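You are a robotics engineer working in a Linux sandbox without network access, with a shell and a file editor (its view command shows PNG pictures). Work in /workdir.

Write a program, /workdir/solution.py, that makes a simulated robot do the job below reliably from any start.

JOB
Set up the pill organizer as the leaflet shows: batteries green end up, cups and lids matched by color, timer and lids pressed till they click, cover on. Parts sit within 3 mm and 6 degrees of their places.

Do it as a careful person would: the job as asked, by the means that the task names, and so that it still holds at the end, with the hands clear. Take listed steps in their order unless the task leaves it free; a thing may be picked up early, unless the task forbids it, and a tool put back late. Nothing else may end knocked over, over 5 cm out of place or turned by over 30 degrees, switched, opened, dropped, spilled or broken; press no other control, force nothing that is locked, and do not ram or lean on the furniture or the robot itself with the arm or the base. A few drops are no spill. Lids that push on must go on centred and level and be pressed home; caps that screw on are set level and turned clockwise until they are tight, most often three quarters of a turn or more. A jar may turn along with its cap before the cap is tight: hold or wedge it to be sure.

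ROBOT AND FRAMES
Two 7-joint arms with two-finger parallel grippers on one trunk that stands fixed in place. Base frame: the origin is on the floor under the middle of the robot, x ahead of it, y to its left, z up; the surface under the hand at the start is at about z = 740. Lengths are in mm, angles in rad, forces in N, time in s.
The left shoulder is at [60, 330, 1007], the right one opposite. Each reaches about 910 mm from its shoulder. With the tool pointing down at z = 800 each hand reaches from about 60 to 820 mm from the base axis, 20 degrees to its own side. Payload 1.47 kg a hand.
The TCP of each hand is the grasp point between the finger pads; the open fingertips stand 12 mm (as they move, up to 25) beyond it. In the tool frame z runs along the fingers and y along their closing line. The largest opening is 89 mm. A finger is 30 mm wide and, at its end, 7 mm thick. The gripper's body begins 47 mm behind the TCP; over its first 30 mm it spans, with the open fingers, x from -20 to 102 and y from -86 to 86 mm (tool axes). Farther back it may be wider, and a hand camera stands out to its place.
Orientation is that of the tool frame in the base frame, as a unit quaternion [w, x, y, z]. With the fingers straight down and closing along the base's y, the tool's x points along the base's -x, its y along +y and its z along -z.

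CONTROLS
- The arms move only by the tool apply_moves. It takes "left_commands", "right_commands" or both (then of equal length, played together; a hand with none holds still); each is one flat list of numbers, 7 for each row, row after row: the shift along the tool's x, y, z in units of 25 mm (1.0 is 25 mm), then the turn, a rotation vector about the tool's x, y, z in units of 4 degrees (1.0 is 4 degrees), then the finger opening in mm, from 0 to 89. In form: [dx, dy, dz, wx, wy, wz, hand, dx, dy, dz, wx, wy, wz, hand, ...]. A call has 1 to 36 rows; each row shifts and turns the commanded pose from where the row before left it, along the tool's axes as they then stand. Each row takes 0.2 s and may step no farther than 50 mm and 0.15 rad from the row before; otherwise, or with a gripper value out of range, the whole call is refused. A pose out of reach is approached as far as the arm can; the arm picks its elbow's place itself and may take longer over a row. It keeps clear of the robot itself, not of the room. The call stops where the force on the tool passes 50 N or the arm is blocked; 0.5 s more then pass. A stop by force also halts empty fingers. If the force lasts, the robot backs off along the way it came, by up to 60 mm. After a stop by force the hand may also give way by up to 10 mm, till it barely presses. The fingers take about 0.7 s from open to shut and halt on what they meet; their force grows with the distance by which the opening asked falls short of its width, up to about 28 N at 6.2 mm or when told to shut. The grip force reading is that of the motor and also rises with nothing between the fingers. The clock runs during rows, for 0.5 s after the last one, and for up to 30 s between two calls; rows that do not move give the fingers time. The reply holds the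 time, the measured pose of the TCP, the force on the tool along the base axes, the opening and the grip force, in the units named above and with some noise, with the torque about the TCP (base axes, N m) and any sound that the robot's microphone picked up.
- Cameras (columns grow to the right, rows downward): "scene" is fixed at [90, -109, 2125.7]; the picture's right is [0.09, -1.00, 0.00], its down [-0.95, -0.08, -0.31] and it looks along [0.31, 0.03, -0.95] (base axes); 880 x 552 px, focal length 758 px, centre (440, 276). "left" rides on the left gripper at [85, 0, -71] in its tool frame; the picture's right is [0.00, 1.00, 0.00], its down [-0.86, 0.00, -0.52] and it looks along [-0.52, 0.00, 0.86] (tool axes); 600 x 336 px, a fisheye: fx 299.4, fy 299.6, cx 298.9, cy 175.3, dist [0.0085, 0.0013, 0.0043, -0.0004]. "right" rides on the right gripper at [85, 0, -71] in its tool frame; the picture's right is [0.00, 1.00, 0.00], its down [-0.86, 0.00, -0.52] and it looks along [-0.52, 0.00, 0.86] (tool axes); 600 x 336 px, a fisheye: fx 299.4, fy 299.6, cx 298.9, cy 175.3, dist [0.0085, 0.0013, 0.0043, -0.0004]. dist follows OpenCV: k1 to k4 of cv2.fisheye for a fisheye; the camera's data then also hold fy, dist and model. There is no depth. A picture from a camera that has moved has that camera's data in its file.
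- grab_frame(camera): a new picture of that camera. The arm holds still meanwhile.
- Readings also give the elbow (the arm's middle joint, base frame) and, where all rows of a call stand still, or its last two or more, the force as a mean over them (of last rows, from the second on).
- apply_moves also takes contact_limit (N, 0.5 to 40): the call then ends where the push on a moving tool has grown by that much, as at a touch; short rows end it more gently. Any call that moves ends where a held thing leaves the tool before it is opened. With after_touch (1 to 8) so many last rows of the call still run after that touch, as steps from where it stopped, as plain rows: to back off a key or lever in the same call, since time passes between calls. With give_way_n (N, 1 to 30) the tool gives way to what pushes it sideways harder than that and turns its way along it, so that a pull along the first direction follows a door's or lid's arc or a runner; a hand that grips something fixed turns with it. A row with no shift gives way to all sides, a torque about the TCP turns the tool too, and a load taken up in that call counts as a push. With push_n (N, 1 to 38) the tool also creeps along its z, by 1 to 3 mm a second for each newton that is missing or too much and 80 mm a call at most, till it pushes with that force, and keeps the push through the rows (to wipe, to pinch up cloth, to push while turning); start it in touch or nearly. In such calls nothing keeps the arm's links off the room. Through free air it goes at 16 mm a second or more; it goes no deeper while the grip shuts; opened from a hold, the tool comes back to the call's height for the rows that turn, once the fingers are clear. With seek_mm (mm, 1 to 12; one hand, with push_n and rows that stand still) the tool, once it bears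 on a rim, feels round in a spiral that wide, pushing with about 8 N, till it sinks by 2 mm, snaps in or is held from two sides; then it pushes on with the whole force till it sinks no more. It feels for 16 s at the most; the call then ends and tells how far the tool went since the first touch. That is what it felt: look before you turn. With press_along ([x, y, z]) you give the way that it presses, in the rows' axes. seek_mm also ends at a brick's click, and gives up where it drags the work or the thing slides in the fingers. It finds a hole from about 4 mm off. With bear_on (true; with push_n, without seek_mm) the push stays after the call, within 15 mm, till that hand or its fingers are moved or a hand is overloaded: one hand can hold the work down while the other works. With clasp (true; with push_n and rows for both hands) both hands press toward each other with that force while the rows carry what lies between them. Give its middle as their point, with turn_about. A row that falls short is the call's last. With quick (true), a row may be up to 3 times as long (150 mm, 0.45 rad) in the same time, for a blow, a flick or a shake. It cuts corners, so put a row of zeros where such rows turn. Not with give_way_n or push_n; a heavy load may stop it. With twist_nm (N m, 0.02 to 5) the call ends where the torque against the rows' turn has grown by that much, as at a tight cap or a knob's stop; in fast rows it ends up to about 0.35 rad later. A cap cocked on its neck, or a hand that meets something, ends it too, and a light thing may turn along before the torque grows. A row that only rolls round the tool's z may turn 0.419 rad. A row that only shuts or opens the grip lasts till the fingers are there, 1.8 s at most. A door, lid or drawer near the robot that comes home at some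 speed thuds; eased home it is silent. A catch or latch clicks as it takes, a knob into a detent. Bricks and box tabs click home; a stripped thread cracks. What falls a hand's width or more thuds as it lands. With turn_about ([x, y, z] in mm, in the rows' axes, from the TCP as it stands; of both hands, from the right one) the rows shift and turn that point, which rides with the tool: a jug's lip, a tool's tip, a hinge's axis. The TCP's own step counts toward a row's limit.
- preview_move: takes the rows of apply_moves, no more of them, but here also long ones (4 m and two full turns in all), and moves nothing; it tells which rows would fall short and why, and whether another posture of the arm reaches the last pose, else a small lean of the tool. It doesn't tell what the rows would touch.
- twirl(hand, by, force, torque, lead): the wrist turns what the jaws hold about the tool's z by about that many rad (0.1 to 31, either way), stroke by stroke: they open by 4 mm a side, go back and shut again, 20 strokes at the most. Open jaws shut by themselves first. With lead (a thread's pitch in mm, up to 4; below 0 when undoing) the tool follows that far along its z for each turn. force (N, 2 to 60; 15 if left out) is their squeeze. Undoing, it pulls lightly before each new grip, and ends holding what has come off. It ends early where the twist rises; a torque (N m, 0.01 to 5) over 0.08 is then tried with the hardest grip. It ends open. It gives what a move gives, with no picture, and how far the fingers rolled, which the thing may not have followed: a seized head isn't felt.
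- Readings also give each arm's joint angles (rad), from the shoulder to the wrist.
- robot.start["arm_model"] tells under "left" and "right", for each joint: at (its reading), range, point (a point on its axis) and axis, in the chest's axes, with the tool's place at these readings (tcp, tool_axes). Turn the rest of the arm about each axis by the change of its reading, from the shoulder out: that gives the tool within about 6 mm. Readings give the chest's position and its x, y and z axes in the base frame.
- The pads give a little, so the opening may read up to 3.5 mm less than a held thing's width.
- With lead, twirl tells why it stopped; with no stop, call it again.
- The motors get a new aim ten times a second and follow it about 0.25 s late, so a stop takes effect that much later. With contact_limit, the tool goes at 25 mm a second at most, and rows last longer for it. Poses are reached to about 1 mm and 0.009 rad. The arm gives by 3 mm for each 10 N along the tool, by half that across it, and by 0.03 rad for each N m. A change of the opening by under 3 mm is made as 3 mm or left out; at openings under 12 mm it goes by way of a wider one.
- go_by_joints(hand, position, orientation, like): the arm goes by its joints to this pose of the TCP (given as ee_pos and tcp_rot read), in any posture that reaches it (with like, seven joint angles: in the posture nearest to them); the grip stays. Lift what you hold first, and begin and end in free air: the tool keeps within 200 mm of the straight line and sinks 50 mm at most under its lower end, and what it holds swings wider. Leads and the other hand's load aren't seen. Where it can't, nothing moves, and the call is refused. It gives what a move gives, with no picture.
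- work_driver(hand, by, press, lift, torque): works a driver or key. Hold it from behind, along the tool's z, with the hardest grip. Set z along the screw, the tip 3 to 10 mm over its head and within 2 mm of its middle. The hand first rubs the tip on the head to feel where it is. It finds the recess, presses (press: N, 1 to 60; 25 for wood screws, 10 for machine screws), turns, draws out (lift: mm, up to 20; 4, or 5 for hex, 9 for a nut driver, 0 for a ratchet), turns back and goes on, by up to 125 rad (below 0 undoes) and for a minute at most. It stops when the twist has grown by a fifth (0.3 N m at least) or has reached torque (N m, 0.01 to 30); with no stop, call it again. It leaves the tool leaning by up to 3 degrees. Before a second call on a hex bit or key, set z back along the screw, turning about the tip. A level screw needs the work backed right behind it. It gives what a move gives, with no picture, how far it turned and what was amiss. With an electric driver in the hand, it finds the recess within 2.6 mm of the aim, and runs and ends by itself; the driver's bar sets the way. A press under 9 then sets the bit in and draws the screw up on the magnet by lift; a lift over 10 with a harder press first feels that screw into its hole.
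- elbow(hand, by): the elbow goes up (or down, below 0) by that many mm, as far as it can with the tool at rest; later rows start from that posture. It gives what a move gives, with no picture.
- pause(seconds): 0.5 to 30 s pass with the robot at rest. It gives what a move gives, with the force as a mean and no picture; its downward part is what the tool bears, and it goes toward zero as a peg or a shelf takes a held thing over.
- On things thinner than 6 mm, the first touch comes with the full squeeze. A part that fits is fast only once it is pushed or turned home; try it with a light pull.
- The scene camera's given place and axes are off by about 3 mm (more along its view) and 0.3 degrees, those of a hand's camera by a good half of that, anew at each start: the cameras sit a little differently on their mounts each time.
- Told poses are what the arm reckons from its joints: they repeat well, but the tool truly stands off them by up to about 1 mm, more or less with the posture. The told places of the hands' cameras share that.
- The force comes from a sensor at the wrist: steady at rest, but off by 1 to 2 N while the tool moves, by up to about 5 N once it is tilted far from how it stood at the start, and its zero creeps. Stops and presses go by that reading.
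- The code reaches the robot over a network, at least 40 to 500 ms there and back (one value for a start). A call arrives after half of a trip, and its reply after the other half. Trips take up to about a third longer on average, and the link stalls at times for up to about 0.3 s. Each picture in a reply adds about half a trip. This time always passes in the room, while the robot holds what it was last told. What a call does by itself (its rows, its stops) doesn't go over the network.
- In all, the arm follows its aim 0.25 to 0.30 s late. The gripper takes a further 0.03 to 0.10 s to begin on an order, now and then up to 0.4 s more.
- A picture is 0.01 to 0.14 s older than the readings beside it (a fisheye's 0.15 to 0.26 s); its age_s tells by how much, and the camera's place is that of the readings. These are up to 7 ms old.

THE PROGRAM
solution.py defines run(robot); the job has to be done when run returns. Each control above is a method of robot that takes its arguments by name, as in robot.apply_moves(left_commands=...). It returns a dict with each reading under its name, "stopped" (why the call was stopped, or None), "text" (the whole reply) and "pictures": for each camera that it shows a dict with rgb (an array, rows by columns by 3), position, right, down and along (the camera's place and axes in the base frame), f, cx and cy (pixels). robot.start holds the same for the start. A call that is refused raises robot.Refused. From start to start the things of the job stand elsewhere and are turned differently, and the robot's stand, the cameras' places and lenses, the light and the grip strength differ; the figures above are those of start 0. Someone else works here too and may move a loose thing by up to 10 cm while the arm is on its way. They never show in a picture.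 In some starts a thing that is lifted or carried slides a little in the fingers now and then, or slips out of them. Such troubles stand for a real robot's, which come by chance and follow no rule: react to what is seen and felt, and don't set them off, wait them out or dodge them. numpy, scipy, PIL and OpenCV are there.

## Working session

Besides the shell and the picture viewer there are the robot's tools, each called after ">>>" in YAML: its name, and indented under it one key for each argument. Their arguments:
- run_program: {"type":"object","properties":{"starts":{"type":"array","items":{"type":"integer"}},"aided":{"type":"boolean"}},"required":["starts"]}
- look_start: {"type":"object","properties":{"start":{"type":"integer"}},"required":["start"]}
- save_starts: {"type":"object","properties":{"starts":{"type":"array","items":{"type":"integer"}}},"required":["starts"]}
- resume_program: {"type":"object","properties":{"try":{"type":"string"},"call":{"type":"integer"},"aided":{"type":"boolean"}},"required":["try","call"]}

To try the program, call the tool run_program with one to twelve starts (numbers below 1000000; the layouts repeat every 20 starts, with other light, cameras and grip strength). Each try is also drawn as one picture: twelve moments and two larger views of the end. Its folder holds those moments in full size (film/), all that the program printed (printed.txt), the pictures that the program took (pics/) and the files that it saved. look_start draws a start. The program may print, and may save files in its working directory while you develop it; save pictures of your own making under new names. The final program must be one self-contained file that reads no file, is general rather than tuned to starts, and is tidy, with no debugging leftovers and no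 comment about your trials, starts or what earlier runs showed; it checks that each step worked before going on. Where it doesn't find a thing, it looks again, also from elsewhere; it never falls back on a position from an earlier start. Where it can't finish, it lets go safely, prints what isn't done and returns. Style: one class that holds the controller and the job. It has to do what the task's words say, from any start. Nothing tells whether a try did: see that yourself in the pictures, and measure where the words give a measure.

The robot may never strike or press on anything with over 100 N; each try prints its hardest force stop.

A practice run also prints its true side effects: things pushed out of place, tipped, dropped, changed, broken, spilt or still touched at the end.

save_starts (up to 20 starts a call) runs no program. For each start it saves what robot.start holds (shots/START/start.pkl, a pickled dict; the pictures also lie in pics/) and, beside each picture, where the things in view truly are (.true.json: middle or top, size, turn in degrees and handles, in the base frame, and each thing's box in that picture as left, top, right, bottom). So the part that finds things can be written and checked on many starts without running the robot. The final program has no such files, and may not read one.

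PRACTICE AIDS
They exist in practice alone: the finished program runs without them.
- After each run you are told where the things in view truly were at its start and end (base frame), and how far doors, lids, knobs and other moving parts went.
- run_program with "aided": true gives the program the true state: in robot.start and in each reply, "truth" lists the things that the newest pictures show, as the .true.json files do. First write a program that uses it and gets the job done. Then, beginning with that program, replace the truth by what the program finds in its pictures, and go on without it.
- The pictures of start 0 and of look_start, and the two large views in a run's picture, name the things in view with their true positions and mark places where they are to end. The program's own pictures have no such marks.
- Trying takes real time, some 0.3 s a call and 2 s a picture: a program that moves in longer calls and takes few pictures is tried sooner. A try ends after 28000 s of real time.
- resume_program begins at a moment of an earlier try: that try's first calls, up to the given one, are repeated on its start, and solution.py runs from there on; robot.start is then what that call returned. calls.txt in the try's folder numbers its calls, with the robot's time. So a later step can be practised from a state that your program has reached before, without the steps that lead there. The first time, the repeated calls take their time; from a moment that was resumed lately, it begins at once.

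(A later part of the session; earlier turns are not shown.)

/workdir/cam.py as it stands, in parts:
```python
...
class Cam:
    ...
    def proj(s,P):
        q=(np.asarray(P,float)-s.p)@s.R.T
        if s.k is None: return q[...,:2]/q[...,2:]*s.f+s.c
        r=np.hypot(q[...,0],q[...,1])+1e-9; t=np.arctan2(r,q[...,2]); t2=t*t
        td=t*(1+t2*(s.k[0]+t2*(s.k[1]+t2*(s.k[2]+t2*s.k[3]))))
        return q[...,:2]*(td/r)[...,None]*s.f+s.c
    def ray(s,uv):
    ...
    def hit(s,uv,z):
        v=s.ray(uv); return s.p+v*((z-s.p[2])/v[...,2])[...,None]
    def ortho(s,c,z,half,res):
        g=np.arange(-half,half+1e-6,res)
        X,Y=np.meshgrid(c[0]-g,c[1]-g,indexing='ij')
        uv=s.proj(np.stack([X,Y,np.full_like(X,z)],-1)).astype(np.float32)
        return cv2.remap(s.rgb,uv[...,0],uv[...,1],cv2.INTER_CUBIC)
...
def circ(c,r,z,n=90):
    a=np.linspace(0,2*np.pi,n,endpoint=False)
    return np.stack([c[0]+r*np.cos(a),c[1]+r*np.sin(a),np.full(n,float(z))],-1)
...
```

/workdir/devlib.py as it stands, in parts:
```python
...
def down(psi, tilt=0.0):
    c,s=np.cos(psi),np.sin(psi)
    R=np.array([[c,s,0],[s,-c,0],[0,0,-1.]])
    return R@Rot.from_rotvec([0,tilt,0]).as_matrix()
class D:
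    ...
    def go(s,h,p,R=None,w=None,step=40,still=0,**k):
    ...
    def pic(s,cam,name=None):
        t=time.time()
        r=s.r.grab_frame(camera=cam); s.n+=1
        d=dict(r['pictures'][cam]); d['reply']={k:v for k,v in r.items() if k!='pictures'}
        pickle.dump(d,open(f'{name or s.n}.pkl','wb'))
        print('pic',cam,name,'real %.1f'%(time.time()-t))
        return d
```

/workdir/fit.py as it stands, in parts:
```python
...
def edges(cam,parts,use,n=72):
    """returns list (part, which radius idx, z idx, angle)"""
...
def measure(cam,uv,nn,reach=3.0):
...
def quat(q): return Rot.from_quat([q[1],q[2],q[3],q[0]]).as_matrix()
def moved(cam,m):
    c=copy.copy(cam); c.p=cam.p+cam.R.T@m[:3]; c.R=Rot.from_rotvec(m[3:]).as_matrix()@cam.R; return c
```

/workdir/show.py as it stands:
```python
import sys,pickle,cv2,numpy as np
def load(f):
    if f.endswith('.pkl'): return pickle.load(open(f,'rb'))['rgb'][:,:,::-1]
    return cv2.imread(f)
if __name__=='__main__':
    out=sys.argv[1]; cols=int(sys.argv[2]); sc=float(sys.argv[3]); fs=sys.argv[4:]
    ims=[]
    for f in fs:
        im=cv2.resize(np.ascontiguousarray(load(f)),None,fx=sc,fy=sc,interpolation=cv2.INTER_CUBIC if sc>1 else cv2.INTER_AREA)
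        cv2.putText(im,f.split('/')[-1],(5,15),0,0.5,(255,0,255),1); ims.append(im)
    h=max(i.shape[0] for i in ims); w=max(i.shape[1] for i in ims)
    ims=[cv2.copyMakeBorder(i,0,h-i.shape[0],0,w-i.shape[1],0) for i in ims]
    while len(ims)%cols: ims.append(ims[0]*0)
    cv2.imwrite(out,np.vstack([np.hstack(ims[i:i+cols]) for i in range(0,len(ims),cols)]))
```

View /workdir/v/a.png

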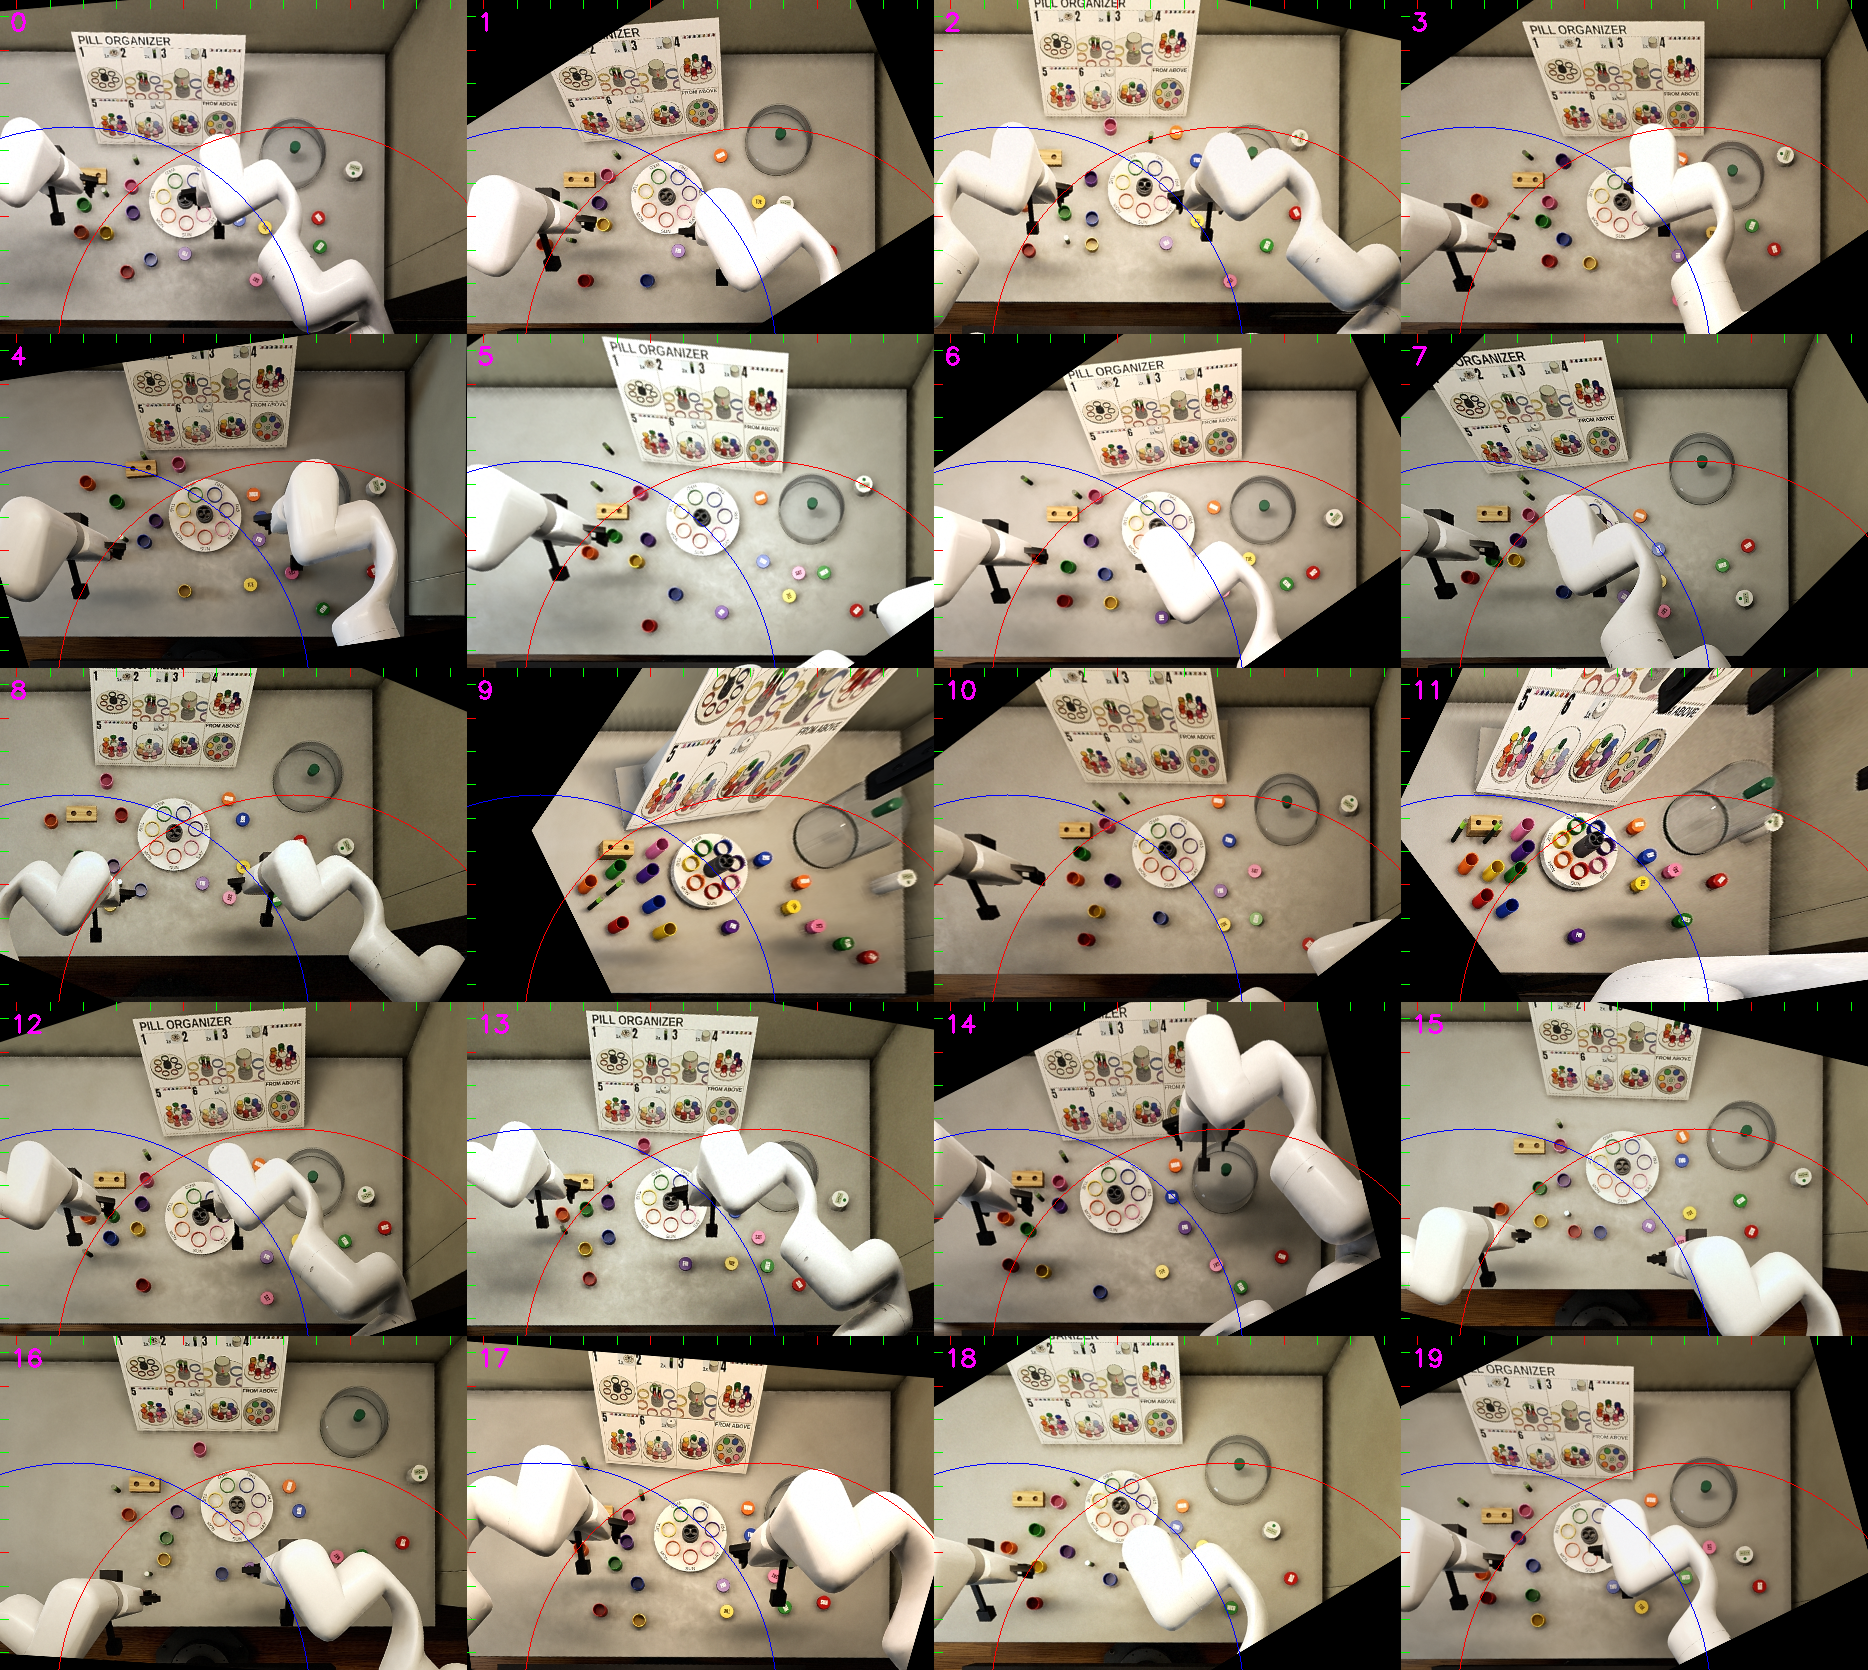

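```bash
cd /workdir; python3 - <<'E'
from fit import *
ims=[]
for i in (11,9):
    d=pickle.load(open(f'shots/{i}/start.pkl','rb')); c=Cam(d['pictures']['scene'])
    for h in ('left','right'):
        p=np.array(d[h+'_ee_pos']); R=quat(d[h+'_tcp_rot'])
        # rectify onto tool x-z plane
        Z,X=np.meshgrid(np.arange(-220,40,.5),np.arange(-110,150,.5),indexing='ij')
        P=p+X[...,None]*R[:,0]+Z[...,None]*R[:,2]
        uv=c.proj(P).astype(np.float32)
        im=cv2.remap(c.rgb,uv[...,0],uv[...,1],cv2.INTER_CUBIC)[:,:,::-1].copy()
        for z in range(-200,40,20): cv2.line(im,(0,(z+220)*2),(520,(z+220)*2),(0,160,0) if z%100 else (0,0,255))
        for x in range(-100,150,20): cv2.line(im,((x+110)*2,0),((x+110)*2,520),(0,160,0) if x%100 else (0,0,255))
        if h=='right' or i==11: ims.append(im)
cv2.imwrite('v/a.png',np.hstack(ims))
# leaflet corners from the side view of start 11 + hand cams
d=pickle.load(open('shots/11/start.pkl','rb')); c=Cam(d['pictures']['scene'])
bl=c.hit(np.array([181.5,383]),740); br=c.hit(np.array([426,270]),740); print(bl,br,np.linalg.norm(bl-br))
u=(br-bl)/np.linalg.norm(br-bl); v=c.ray(np.array([80,140.])); t=((bl-c.p)@u)/(v@u); tl=c.p+t*v; print(tl,tl-bl,np.linalg.norm(tl-bl), np.degrees(np.arctan2(np.hypot(*(tl-bl)[:2]),(tl-bl)[2])))
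print('foot back',c.hit(np.array([106,330]),740))
# wall corner
d=pickle.load(open('shots/0/start.pkl','rb')); c=Cam(d['pictures']['scene'])
print('table corner',c.hit(np.array([714,92.]),740),c.hit(np.array([722,470.]),740))
h=load('runs/003_start0/timer_hi.pkl')
def az(c,uv):
    v=c.ray(np.array(uv,float)); return c.p[:2],v[:2]
(p1,v1),(p2,v2)=az(c,[778,2]),az(h,[598,262])
t=np.linalg.solve(np.array([v1,-v2]).T,p2-p1); print('wall corner',p1+t[0]*v1)
print(h.hit(np.array([543,204.]),740))
E
python3 show.py v/b.png 2 1.5 runs/004_start0/{timer0,timer1,timer2,cover1}.pkl
```

```text
[777.97748787 331.12366919 740.        ] [736.66309724 -91.61281078 740.        ] 424.75052721107846
[ 921.21263404  317.12517826 1008.52703336] [143.23514617 -13.99849093 268.52703336] 304.66216123996765 28.18916563364592
foot back [966.18108549 314.21758144 740.        ]
table corner [ 987.64792251 -604.02953879  740.        ] [ 219.65303418 -599.82516069  740.        ]
wall corner [ 3121.05071058 -1816.67075221]
[ 978.80762114 -608.04773175  740.        ]
```

View /workdir/v/a.png

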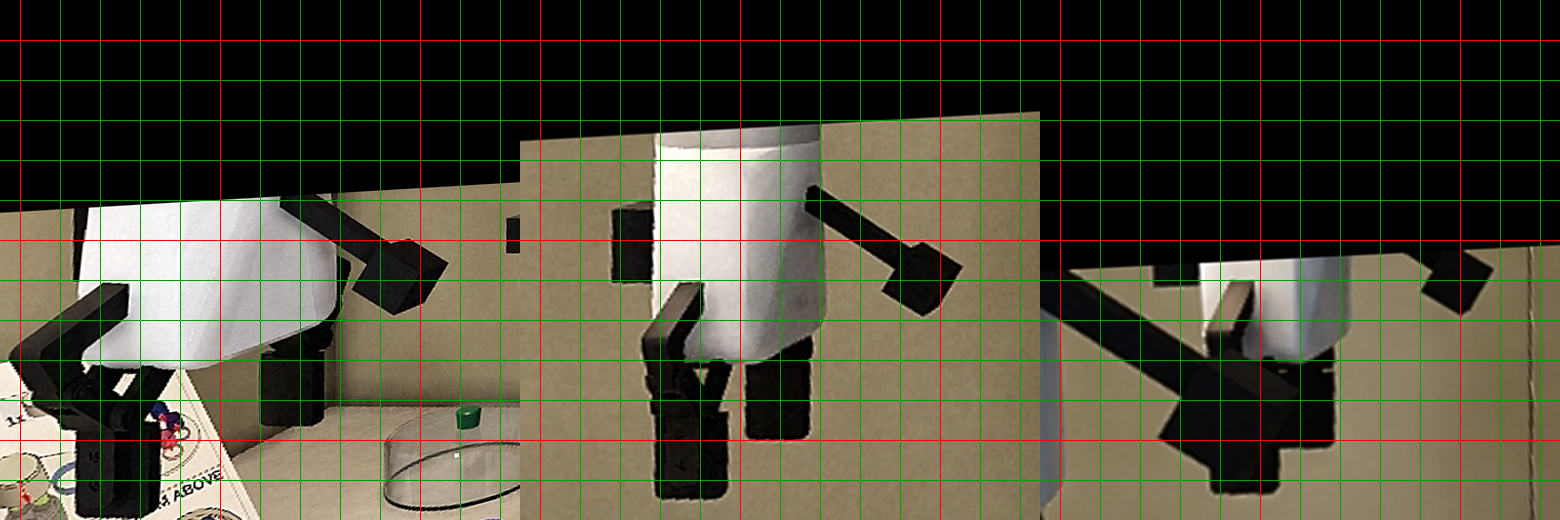

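View /workdir/v/b.png

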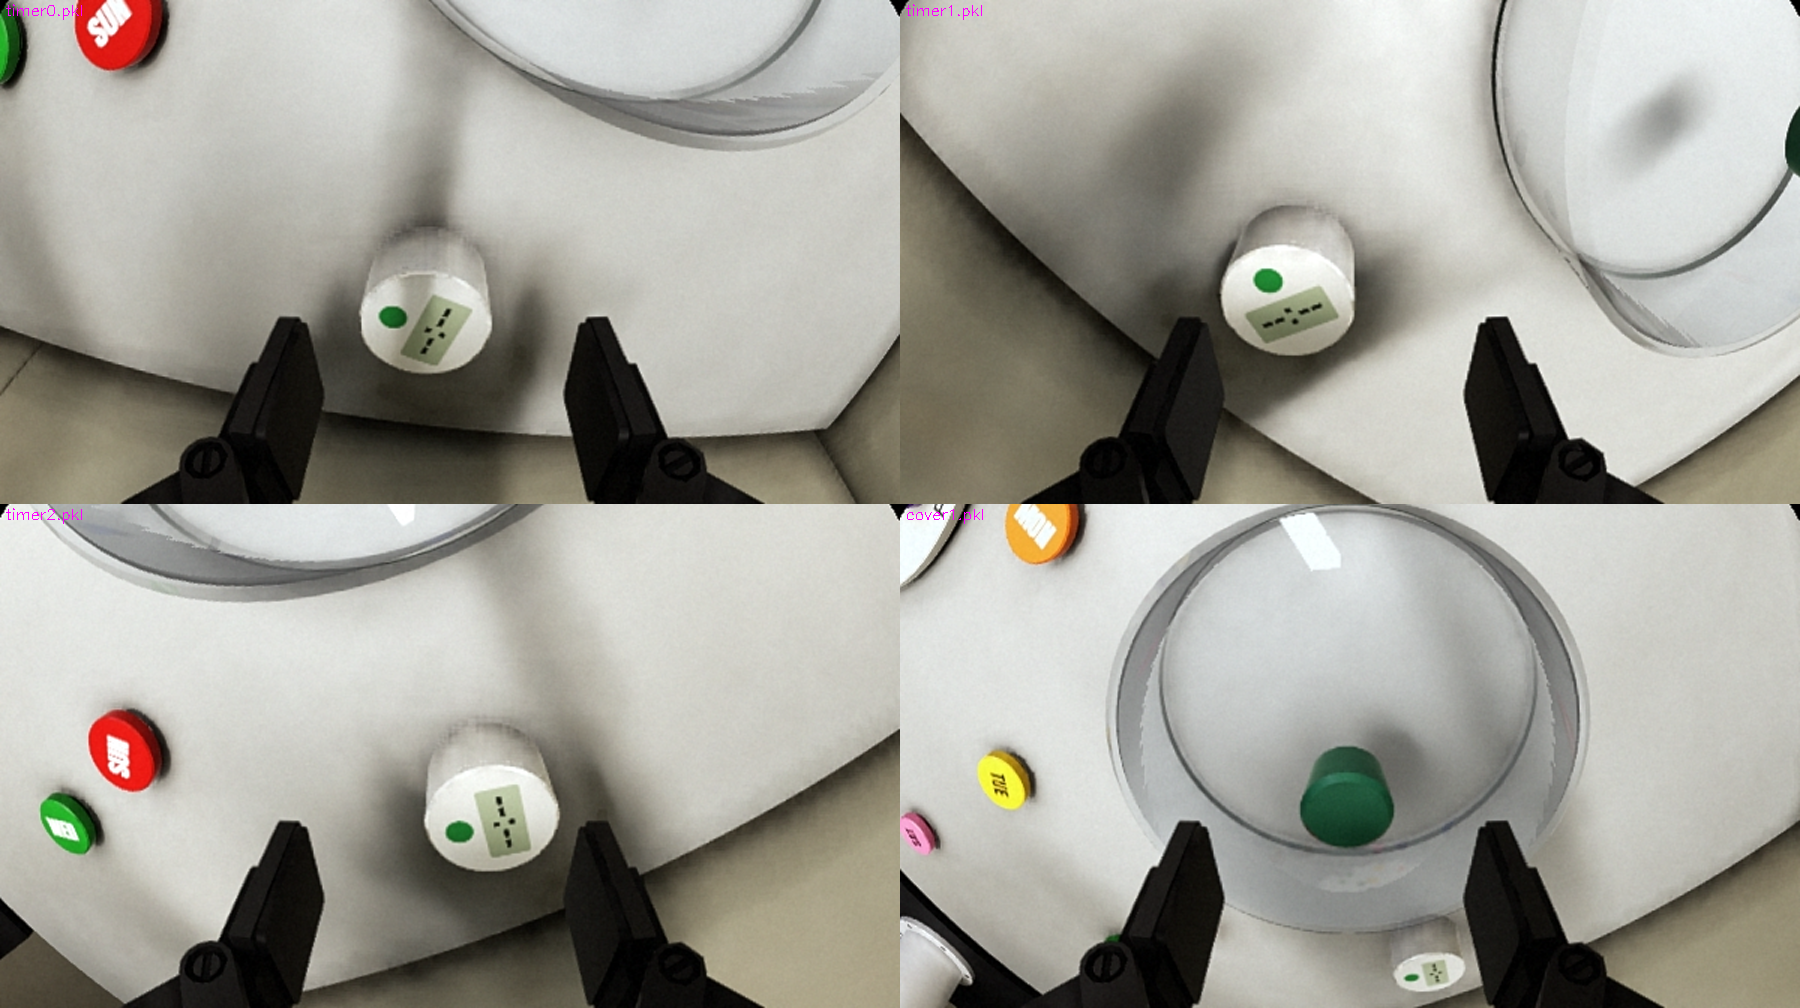

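>>> save_starts:
  starts: [20,21,22,23,24,25,26,27,28,29,30,31,32,33,34,35,36,37,38,39]

```text
shots/20: start.pkl, pics/000_scene.true.json, pics/000_right.true.json, pics/000_left.true.json
shots/21: start.pkl, pics/000_scene.true.json, pics/000_right.true.json, pics/000_left.true.json
shots/22: start.pkl, pics/000_scene.true.json, pics/000_right.true.json, pics/000_left.true.json
shots/23: start.pkl, pics/000_scene.true.json, pics/000_right.true.json, pics/000_left.true.json
shots/24: start.pkl, pics/000_scene.true.json, pics/000_right.true.json, pics/000_left.true.json
shots/25: start.pkl, pics/000_scene.true.json, pics/000_right.true.json, pics/000_left.true.json
shots/26: start.pkl, pics/000_scene.true.json, pics/000_right.true.json, pics/000_left.true.json
shots/27: start.pkl, pics/000_scene.true.json, pics/000_right.true.json, pics/000_left.true.json
shots/28: start.pkl, pics/000_scene.true.json, pics/000_right.true.json, pics/000_left.true.json
shots/29: start.pkl, pics/000_scene.true.json, pics/000_right.true.json, pics/000_left.true.json
shots/30: start.pkl, pics/000_scene.true.json, pics/000_right.true.json, pics/000_left.true.json
shots/31: start.pkl, pics/000_scene.true.json, pics/000_right.true.json, pics/000_left.true.json
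shots/32: start.pkl, pics/000_scene.true.json, pics/000_right.true.json, pics/000_left.true.json
shots/33: start.pkl, pics/000_scene.true.json, pics/000_right.true.json, pics/000_left.true.json
shots/34: start.pkl, pics/000_scene.true.json, pics/000_right.true.json, pics/000_left.true.json
shots/35: start.pkl, pics/000_scene.true.json, pics/000_right.true.json, pics/000_left.true.json
shots/36: start.pkl, pics/000_scene.true.json, pics/000_right.true.json, pics/000_left.true.json
shots/37: start.pkl, pics/000_scene.true.json, pics/000_right.true.json, pics/000_left.true.json
shots/38: start.pkl, pics/000_scene.true.json, pics/000_right.true.json, pics/000_left.true.json
shots/39: start.pkl, pics/000_scene.true.json, pics/000_right.true.json, pics/000_left.true.json
```

>>> save_starts:
  starts: [40,41,42,43,44,45,46,47,48,49,50,51,52,53,54,55,56,57,58,59]

```text
shots/40: start.pkl, pics/000_scene.true.json, pics/000_right.true.json, pics/000_left.true.json
shots/41: start.pkl, pics/000_scene.true.json, pics/000_right.true.json, pics/000_left.true.json
shots/42: start.pkl, pics/000_scene.true.json, pics/000_right.true.json, pics/000_left.true.json
shots/43: start.pkl, pics/000_scene.true.json, pics/000_right.true.json, pics/000_left.true.json
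shots/44: start.pkl, pics/000_scene.true.json, pics/000_right.true.json, pics/000_left.true.json
shots/45: start.pkl, pics/000_scene.true.json, pics/000_right.true.json, pics/000_left.true.json
shots/46: start.pkl, pics/000_scene.true.json, pics/000_right.true.json, pics/000_left.true.json
shots/47: start.pkl, pics/000_scene.true.json, pics/000_right.true.json, pics/000_left.true.json
shots/48: start.pkl, pics/000_scene.true.json, pics/000_right.true.json, pics/000_left.true.json
shots/49: start.pkl, pics/000_scene.true.json, pics/000_right.true.json, pics/000_left.true.json
shots/50: start.pkl, pics/000_scene.true.json, pics/000_right.true.json, pics/000_left.true.json
shots/51: start.pkl, pics/000_scene.true.json, pics/000_right.true.json, pics/000_left.true.json
shots/52: start.pkl, pics/000_scene.true.json, pics/000_right.true.json, pics/000_left.true.json
shots/53: start.pkl, pics/000_scene.true.json, pics/000_right.true.json, pics/000_left.true.json
shots/54: start.pkl, pics/000_scene.true.json, pics/000_right.true.json, pics/000_left.true.json
shots/55: start.pkl, pics/000_scene.true.json, pics/000_right.true.json, pics/000_left.true.json
shots/56: start.pkl, pics/000_scene.true.json, pics/000_right.true.json, pics/000_left.true.json
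shots/57: start.pkl, pics/000_scene.true.json, pics/000_right.true.json, pics/000_left.true.json
shots/58: start.pkl, pics/000_scene.true.json, pics/000_right.true.json, pics/000_left.true.json
shots/59: start.pkl, pics/000_scene.true.json, pics/000_right.true.json, pics/000_left.true.json
```

```bash
cd /workdir; cat > m1.py <<'E'
from fit import *
R='runs/003_start0/'
cams=[load(R+n+'.pkl') for n in ['base_hi','base_mid','base_lo','base_lo90','base_lo0','w0']]
def solve(cams,model,x0,use,reaches,prior,mount=None):
    x=x0.copy()
    mv=(lambda c,x:moved(c,x[-6:])) if mount is None else (lambda c,x:moved(c,mount))
    for it,reach in enumerate(reaches):
        obs=[]
        for c in cams:
            cc=mv(c,x); f,uv,nn,K=edges(cc,model(x),use)
            off,top=measure(cc,uv,nn,reach); obs.append((c,f,uv+nn*off[:,None],nn,np.minimum(top/60,1)))
        def res(x): return np.concatenate([((mv(c,x).proj(f(model(x)))-uv)*nn).sum(1)*w for c,f,uv,nn,w in obs]+[(x-x0)*prior])
        s=least_squares(res,x,loss='cauchy',f_scale=0.5,x_scale='jac'); x=s.x
    print(np.round(x,2),np.median(np.abs(s.fun)),len(s.fun)); return x
def model(x):
    P=[]
    for k in range(7):
        a=x[2]-k*2*np.pi/7; P.append([x[0]+x[3]*np.cos(a),x[1]+x[3]*np.sin(a),x[4],x[5],754,x[6]])
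    P+=[[x[0],x[1],x[7],0,740,754],[x[0],x[1],x[8],0,754,x[9]],[x[0],x[1],x[10],0,x[9],x[11]]]
    return np.array(P)
if __name__=='__main__':
    x=solve(cams,model,np.array([536.45,-19.2,np.radians(182.17),66,22.4,19.6,761,107.2,24.3,776,21,783,1.6,0,0.7,.0056,-.001,-.001]),range(10),[4,3,2,2],0.001)
    m=x[-6:]; np.save('v/m0r.npy',m); print(m)
    R4='runs/004_start0/'
    tc=[load(R4+'timer%d.pkl'%k) for k in range(3)]+[load(R+'timer_lo.pkl'),load(R+'timer_hi.pkl')]
    # triangulate the dot
    A=0;b=0
    for c in tc:
        c=moved(c,m); h=cv2.cvtColor(c.rgb,cv2.COLOR_RGB2HSV); k=((h[...,0]>55)&(h[...,0]<80)&(h[...,1]>110)); k[:,:200]=0;k[:,400:]=0
        uv=np.argwhere(k).mean(0)[::-1]; v=c.ray(uv); P=np.eye(3)-np.outer(v,v); A=A+P; b=b+P@c.p
    dot=np.linalg.solve(A,b); print('dot',dot)
    ims=[moved(c,m).ortho(dot[:2]+[10,0],dot[2],40,0.2)[:,:,::-1] for c in tc[:4]]
    cv2.imwrite('v/a.png',np.hstack(ims))
    solve([load(R4+'cover0.pkl'),load(R4+'cover1.pkl')],lambda x:np.array([[x[0],x[1],x[2],0,x[3],x[4]]]),np.array([669,-332,13,808,828.]),[0],[6,4,3,2,2],0.001,m)
    solve([load(R+'lid_lo.pkl'),load(R+'w40.pkl'),load(R4+'lid_held.pkl')],lambda x:np.array([[x[0],x[1],x[2],0,x[3],x[4]]]),np.array([461,-255,20,746,754.]),[0],[4,3,2,2],0.001,m)
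E
python3 m1.py; python3 - <<'E'
import sys; sys.path.insert(0,'/workdir')
import os; os.chdir('/workdir')
from cam import *
ims=[]
for f,c,hf in (('runs/004_start0/bat_hover.pkl',(300,160),50),('runs/004_start0/bat_held.pkl',(300,215),50),('runs/004_start0/lid_held.pkl',(295,235),60),('runs/004_start0/cup_over.pkl',(300,225),70)):
    im=load(f).rgb[c[1]-hf:c[1]+hf,c[0]-hf:c[0]+hf,::-1]; im=(255*(im/255.)**0.6).astype(np.uint8)
    ims.append(cv2.resize(im,(401,401),interpolation=cv2.INTER_CUBIC))
a=cv2.imread('v/a.png'); cv2.imwrite('v/a.png',np.vstack([a,np.hstack(ims)]))
E
```

```text
[ 5.3644e+02 -1.9160e+01  3.1800e+00  6.5890e+01  2.2410e+01  1.9540e+01
  7.6094e+02  1.0708e+02  2.4310e+01  7.7595e+02  2.0950e+01  7.8264e+02
  1.5100e+00 -3.0000e-02  9.9000e-01  1.0000e-02 -0.0000e+00 -0.0000e+00] 0.275445025456726 6490
[ 1.50577105e+00 -3.48540520e-02  9.93449805e-01  5.68339530e-03
 -1.81674173e-03 -1.03249426e-03]
dot [ 615.28676182 -509.84537301  774.65070009]
[ 669.41 -331.04   13.72  808.62  827.78] 0.6374216477628325 157
[ 461.53 -254.98   19.3   743.43  752.58] 0.45187312591059137 231
```

View /workdir/v/a.png

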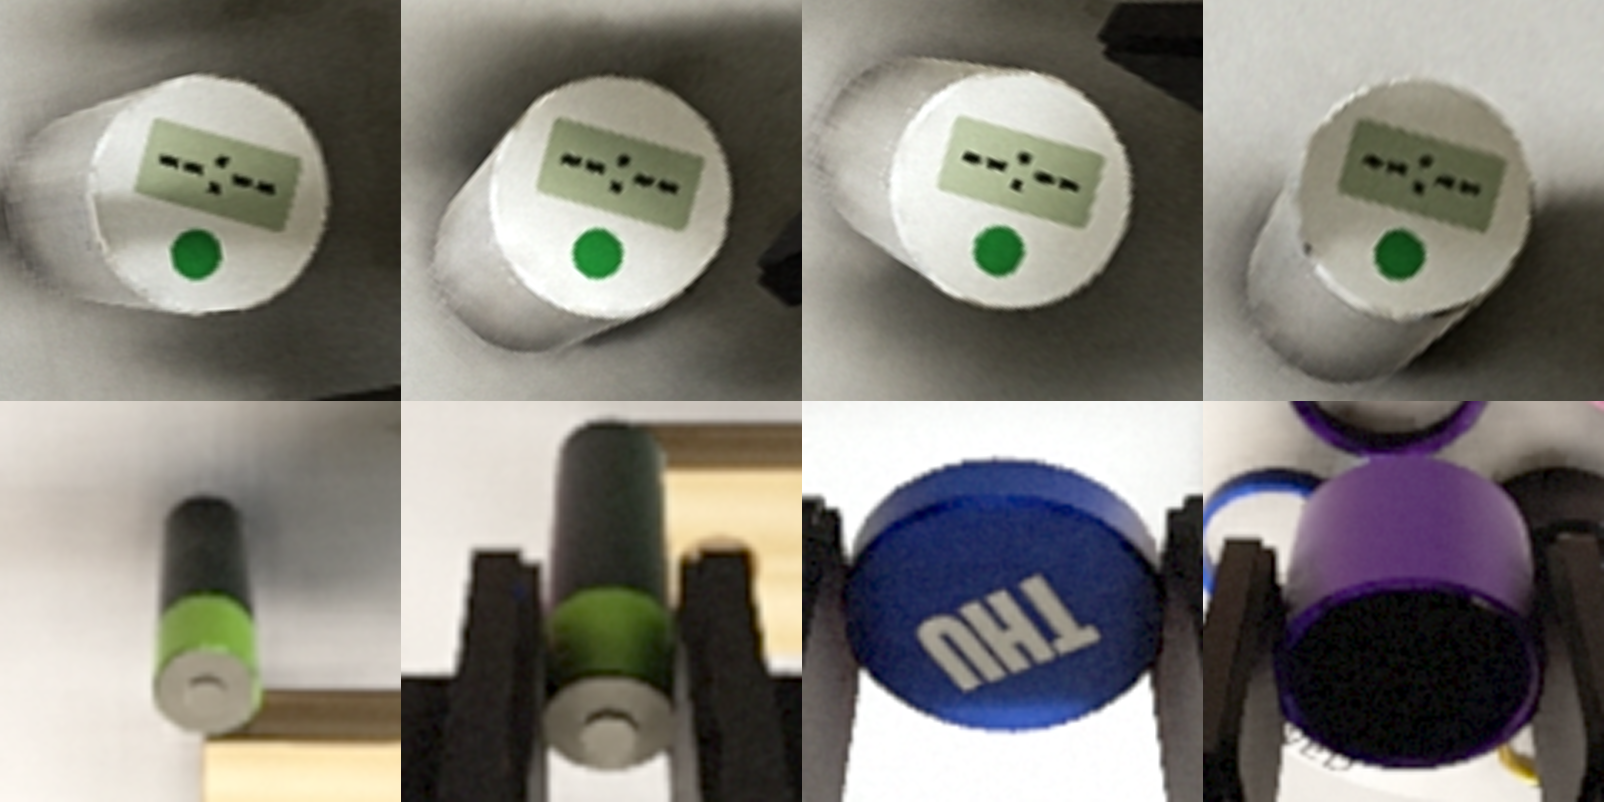

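```bash
cd /workdir; cat > hs.py <<'E'
from cam import *
from collections import defaultdict
np.set_printoptions(suppress=True,linewidth=200)
def wb(rgb):
    im=rgb.astype(np.float32); s=im[::3,::3].reshape(-1,3); mx=s.max(1); mn=s.min(1)
    k=(mx>90)&(mx<245)&(mx-mn<0.25*mx)
    r=np.median(s[k]/s[k].mean(1,keepdims=True),0)
    return im/r,r
S=defaultdict(list); W=[]
cols='red orange yellow green blue purple pink'.split()
tiles=[]
for i in range(60):
    d=pickle.load(open(f'shots/{i}/start.pkl','rb'))
    T=json.load(open(f'shots/{i}/pics/000_scene.true.json'))['things']
    cups=[t for t in T if 'cup' in t['name']]
    for h in ('left','right'):
        c=Cam(d['pictures'][h]); im,r=wb(c.rgb); W.append(r); hsv=cv2.cvtColor(im/255,cv2.COLOR_RGB2HSV)
        Th=json.load(open(f'shots/{i}/pics/000_{h}.true.json'))['things']
        for t in Th:
            if 'box' not in t or 'base' in t['name']: continue
            p=np.array(t['centre']); r=t['size'][0]/2; z0,z1=t['foot_top_z']
            if 'cover' in t['name']: r=13;z0=808
            if 'batt' in t['name']: z0=778
            if 'lid' in t['name']: z0=746
            uv=c.proj(np.vstack([circ(p,r-1,z0),circ(p,r-1,z1)]))
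            m=np.zeros(hsv.shape[:2],np.uint8); cv2.fillConvexPoly(m,cv2.convexHull(np.round(uv).astype(np.int32)),1)
            px=hsv[m>0]
            if len(px)<40 or np.mean(px[:,2]<0.12)>0.6: continue
            k=(px[:,1]>0.3)&(px[:,2]>0.12)
            if k.mean()<0.2: continue
            a=np.radians(px[k,0]); w=px[k,1]*px[k,2]; mu=np.arctan2((w*np.sin(a)).sum(),(w*np.cos(a)).sum()); dev=(a-mu+np.pi)%(2*np.pi)-np.pi
            hue=np.degrees(mu+np.median(dev))%360
            nm=t['name'].split()[-1]
            if nm in('cup','lid'):
                ref=np.array([0,24,50,130,225,272,335]); nm+=' '+cols[np.argmin(np.abs((hue-ref+180)%360-180))]
            S[nm].append([(hue+15)%360-15,np.degrees(np.percentile(dev,10)),np.degrees(np.percentile(dev,90)),np.median(px[k,1]),np.median(px[k,2]),k.mean()])
    if i%5==0: tiles.append(d['pictures']['left' if i%2 else 'right']['rgb'][:,:,::-1])
for k in sorted(S):
    v=np.array(S[k]); print(k,len(v),'hue',np.round(np.percentile(v[:,0],[0,3,50,97,100])),'dev',np.round(np.median(v[:,1:3],0)),'sat',np.round(np.percentile(v[:,3],[0,5,50]),2),'val',np.round(np.percentile(v[:,4],[0,5,50,95]),2),'frac',np.round(np.percentile(v[:,5],[3,50]),2))
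print(np.min(W,0),np.max(W,0))
cv2.imwrite('v/a.png',np.vstack([np.hstack(tiles[k:k+3]) for k in range(0,12,3)]))
E
python3 hs.py
```

```text
battery 190 hue [32. 75. 83. 87. 89.] dev [-3.  2.] sat [0.34 0.5  0.6 ] val [0.15 0.41 0.56 0.69] frac [0.23 0.44]
cover 87 hue [ 32.  93. 143. 151. 156.] dev [-8.  4.] sat [0.34 0.45 0.53] val [0.13 0.21 0.31 0.49] frac [0.35 0.73]
cup blue 111 hue [229. 230. 232. 237. 237.] dev [-3.  6.] sat [0.41 0.47 0.75] val [0.23 0.26 0.34 0.48] frac [0.39 0.8 ]
cup green 115 hue [ 99. 103. 114. 120. 120.] dev [-8.  6.] sat [0.39 0.43 0.7 ] val [0.23 0.23 0.3  0.44] frac [0.39 0.68]
cup orange 111 hue [13. 15. 17. 18. 19.] dev [-11.   6.] sat [0.59 0.77 0.89] val [0.4  0.45 0.54 0.71] frac [0.81 0.9 ]
cup pink 112 hue [-15. -15. 342. 345. 345.] dev [-7.  5.] sat [0.45 0.51 0.56] val [0.39 0.43 0.53 0.71] frac [0.61 0.81]
cup purple 120 hue [261. 266. 271. 277. 285.] dev [-6.  6.] sat [0.43 0.53 0.68] val [0.19 0.23 0.28 0.39] frac [0.52 0.67]
cup red 98 hue [-12.   0.   2.   7.   8.] dev [-3.  3.] sat [0.42 0.48 0.88] val [0.22 0.26 0.38 0.62] frac [0.62 0.87]
cup yellow 110 hue [38. 39. 42. 45. 51.] dev [-9.  7.] sat [0.41 0.47 0.82] val [0.35 0.41 0.6  0.77] frac [0.56 0.92]
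lid blue 118 hue [223. 224. 227. 233. 236.] dev [-1.  3.] sat [0.34 0.49 0.77] val [0.28 0.59 0.76 0.93] frac [0.59 0.76]
lid green 72 hue [109. 112. 118. 121. 122.] dev [-8.  3.] sat [0.52 0.58 0.7 ] val [0.29 0.38 0.57 0.75] frac [0.6  0.69]
lid orange 100 hue [21. 24. 30. 37. 37.] dev [-8.  3.] sat [0.51 0.6  0.73] val [0.68 0.77 0.86 0.91] frac [0.62 0.73]
lid red 62 hue [1. 1. 3. 4. 5.] dev [-2.  3.] sat [0.39 0.75 0.87] val [0.49 0.54 0.71 0.89] frac [0.59 0.79]
lid yellow 123 hue [37. 38. 55. 66. 67.] dev [-8.  4.] sat [0.35 0.43 0.71] val [0.47 0.75 0.9  0.97] frac [0.58 0.94]
[0.94491524 0.95668423 0.8652932 ] [1.1348838 1.0393701 1.0230643]
```

View /workdir/v/a.png

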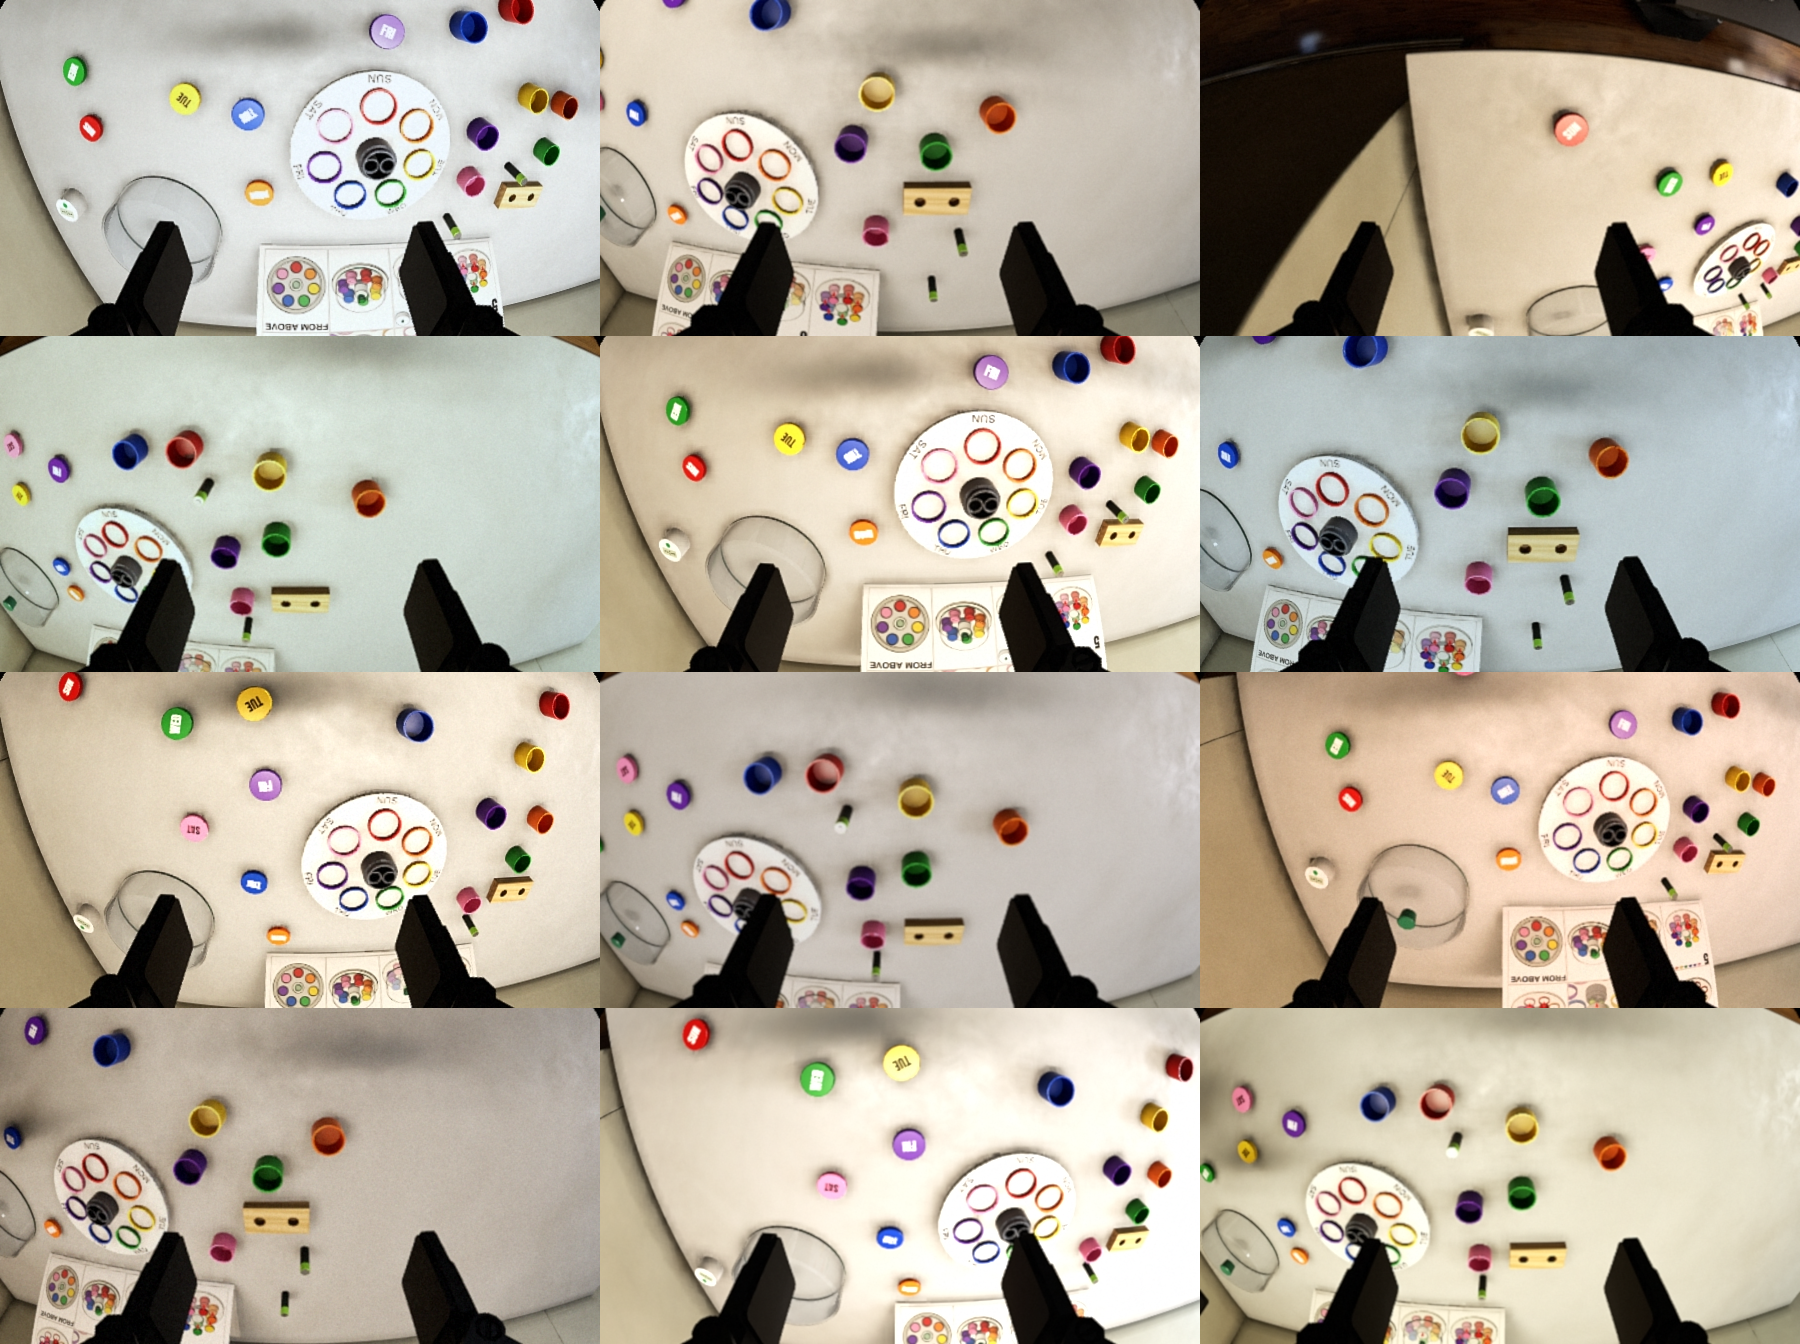

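```bash
cd /workdir; cat devlib.py > solution.py; cat >> solution.py <<'E'
def run(robot):
    d=D(robot)
    def q(R):
        x=Rot.from_matrix(R).as_quat(); return [float(x[3]),float(x[0]),float(x[1]),float(x[2])]
    for h,p in (('left',[420,230,1000]),('right',[420,-330,1000])):
        d.go(h,p,w=3)
        s=np.sign(robot.start['arm_model'][h]['axis'][0][2]); az=np.arctan2(p[1]-(330 if h=='left' else -330),p[0]-60)
        t=time.time()
        d.st=robot.go_by_joints(hand=h,position=p,orientation=q(down(0)),like=[float(v) for v in (s*az,-0.2,0,2.1,0,1.2,s*az)])
        print('joints',d.st[h+'_ee_pos'],d.st[h+'_tcp_rot'],d.st[h+'_joint angles'],d.st['time_s'],time.time()-t,[l for l in d.st['text'].split('\n') if not l.startswith(('left_','right_','chest','time'))])
    for k,(x,yl,yr,tau) in enumerate(((420,230,-330,0),(520,120,-420,30),(620,230,-280,40))):
        for h,y in (('left',yl),('right',yr)):
            d.go(h,[x,y,1000],down(0,np.radians(tau)),still=2); d.pic(h,f's_{h}{k}')
E
```

```text
(no output)
```

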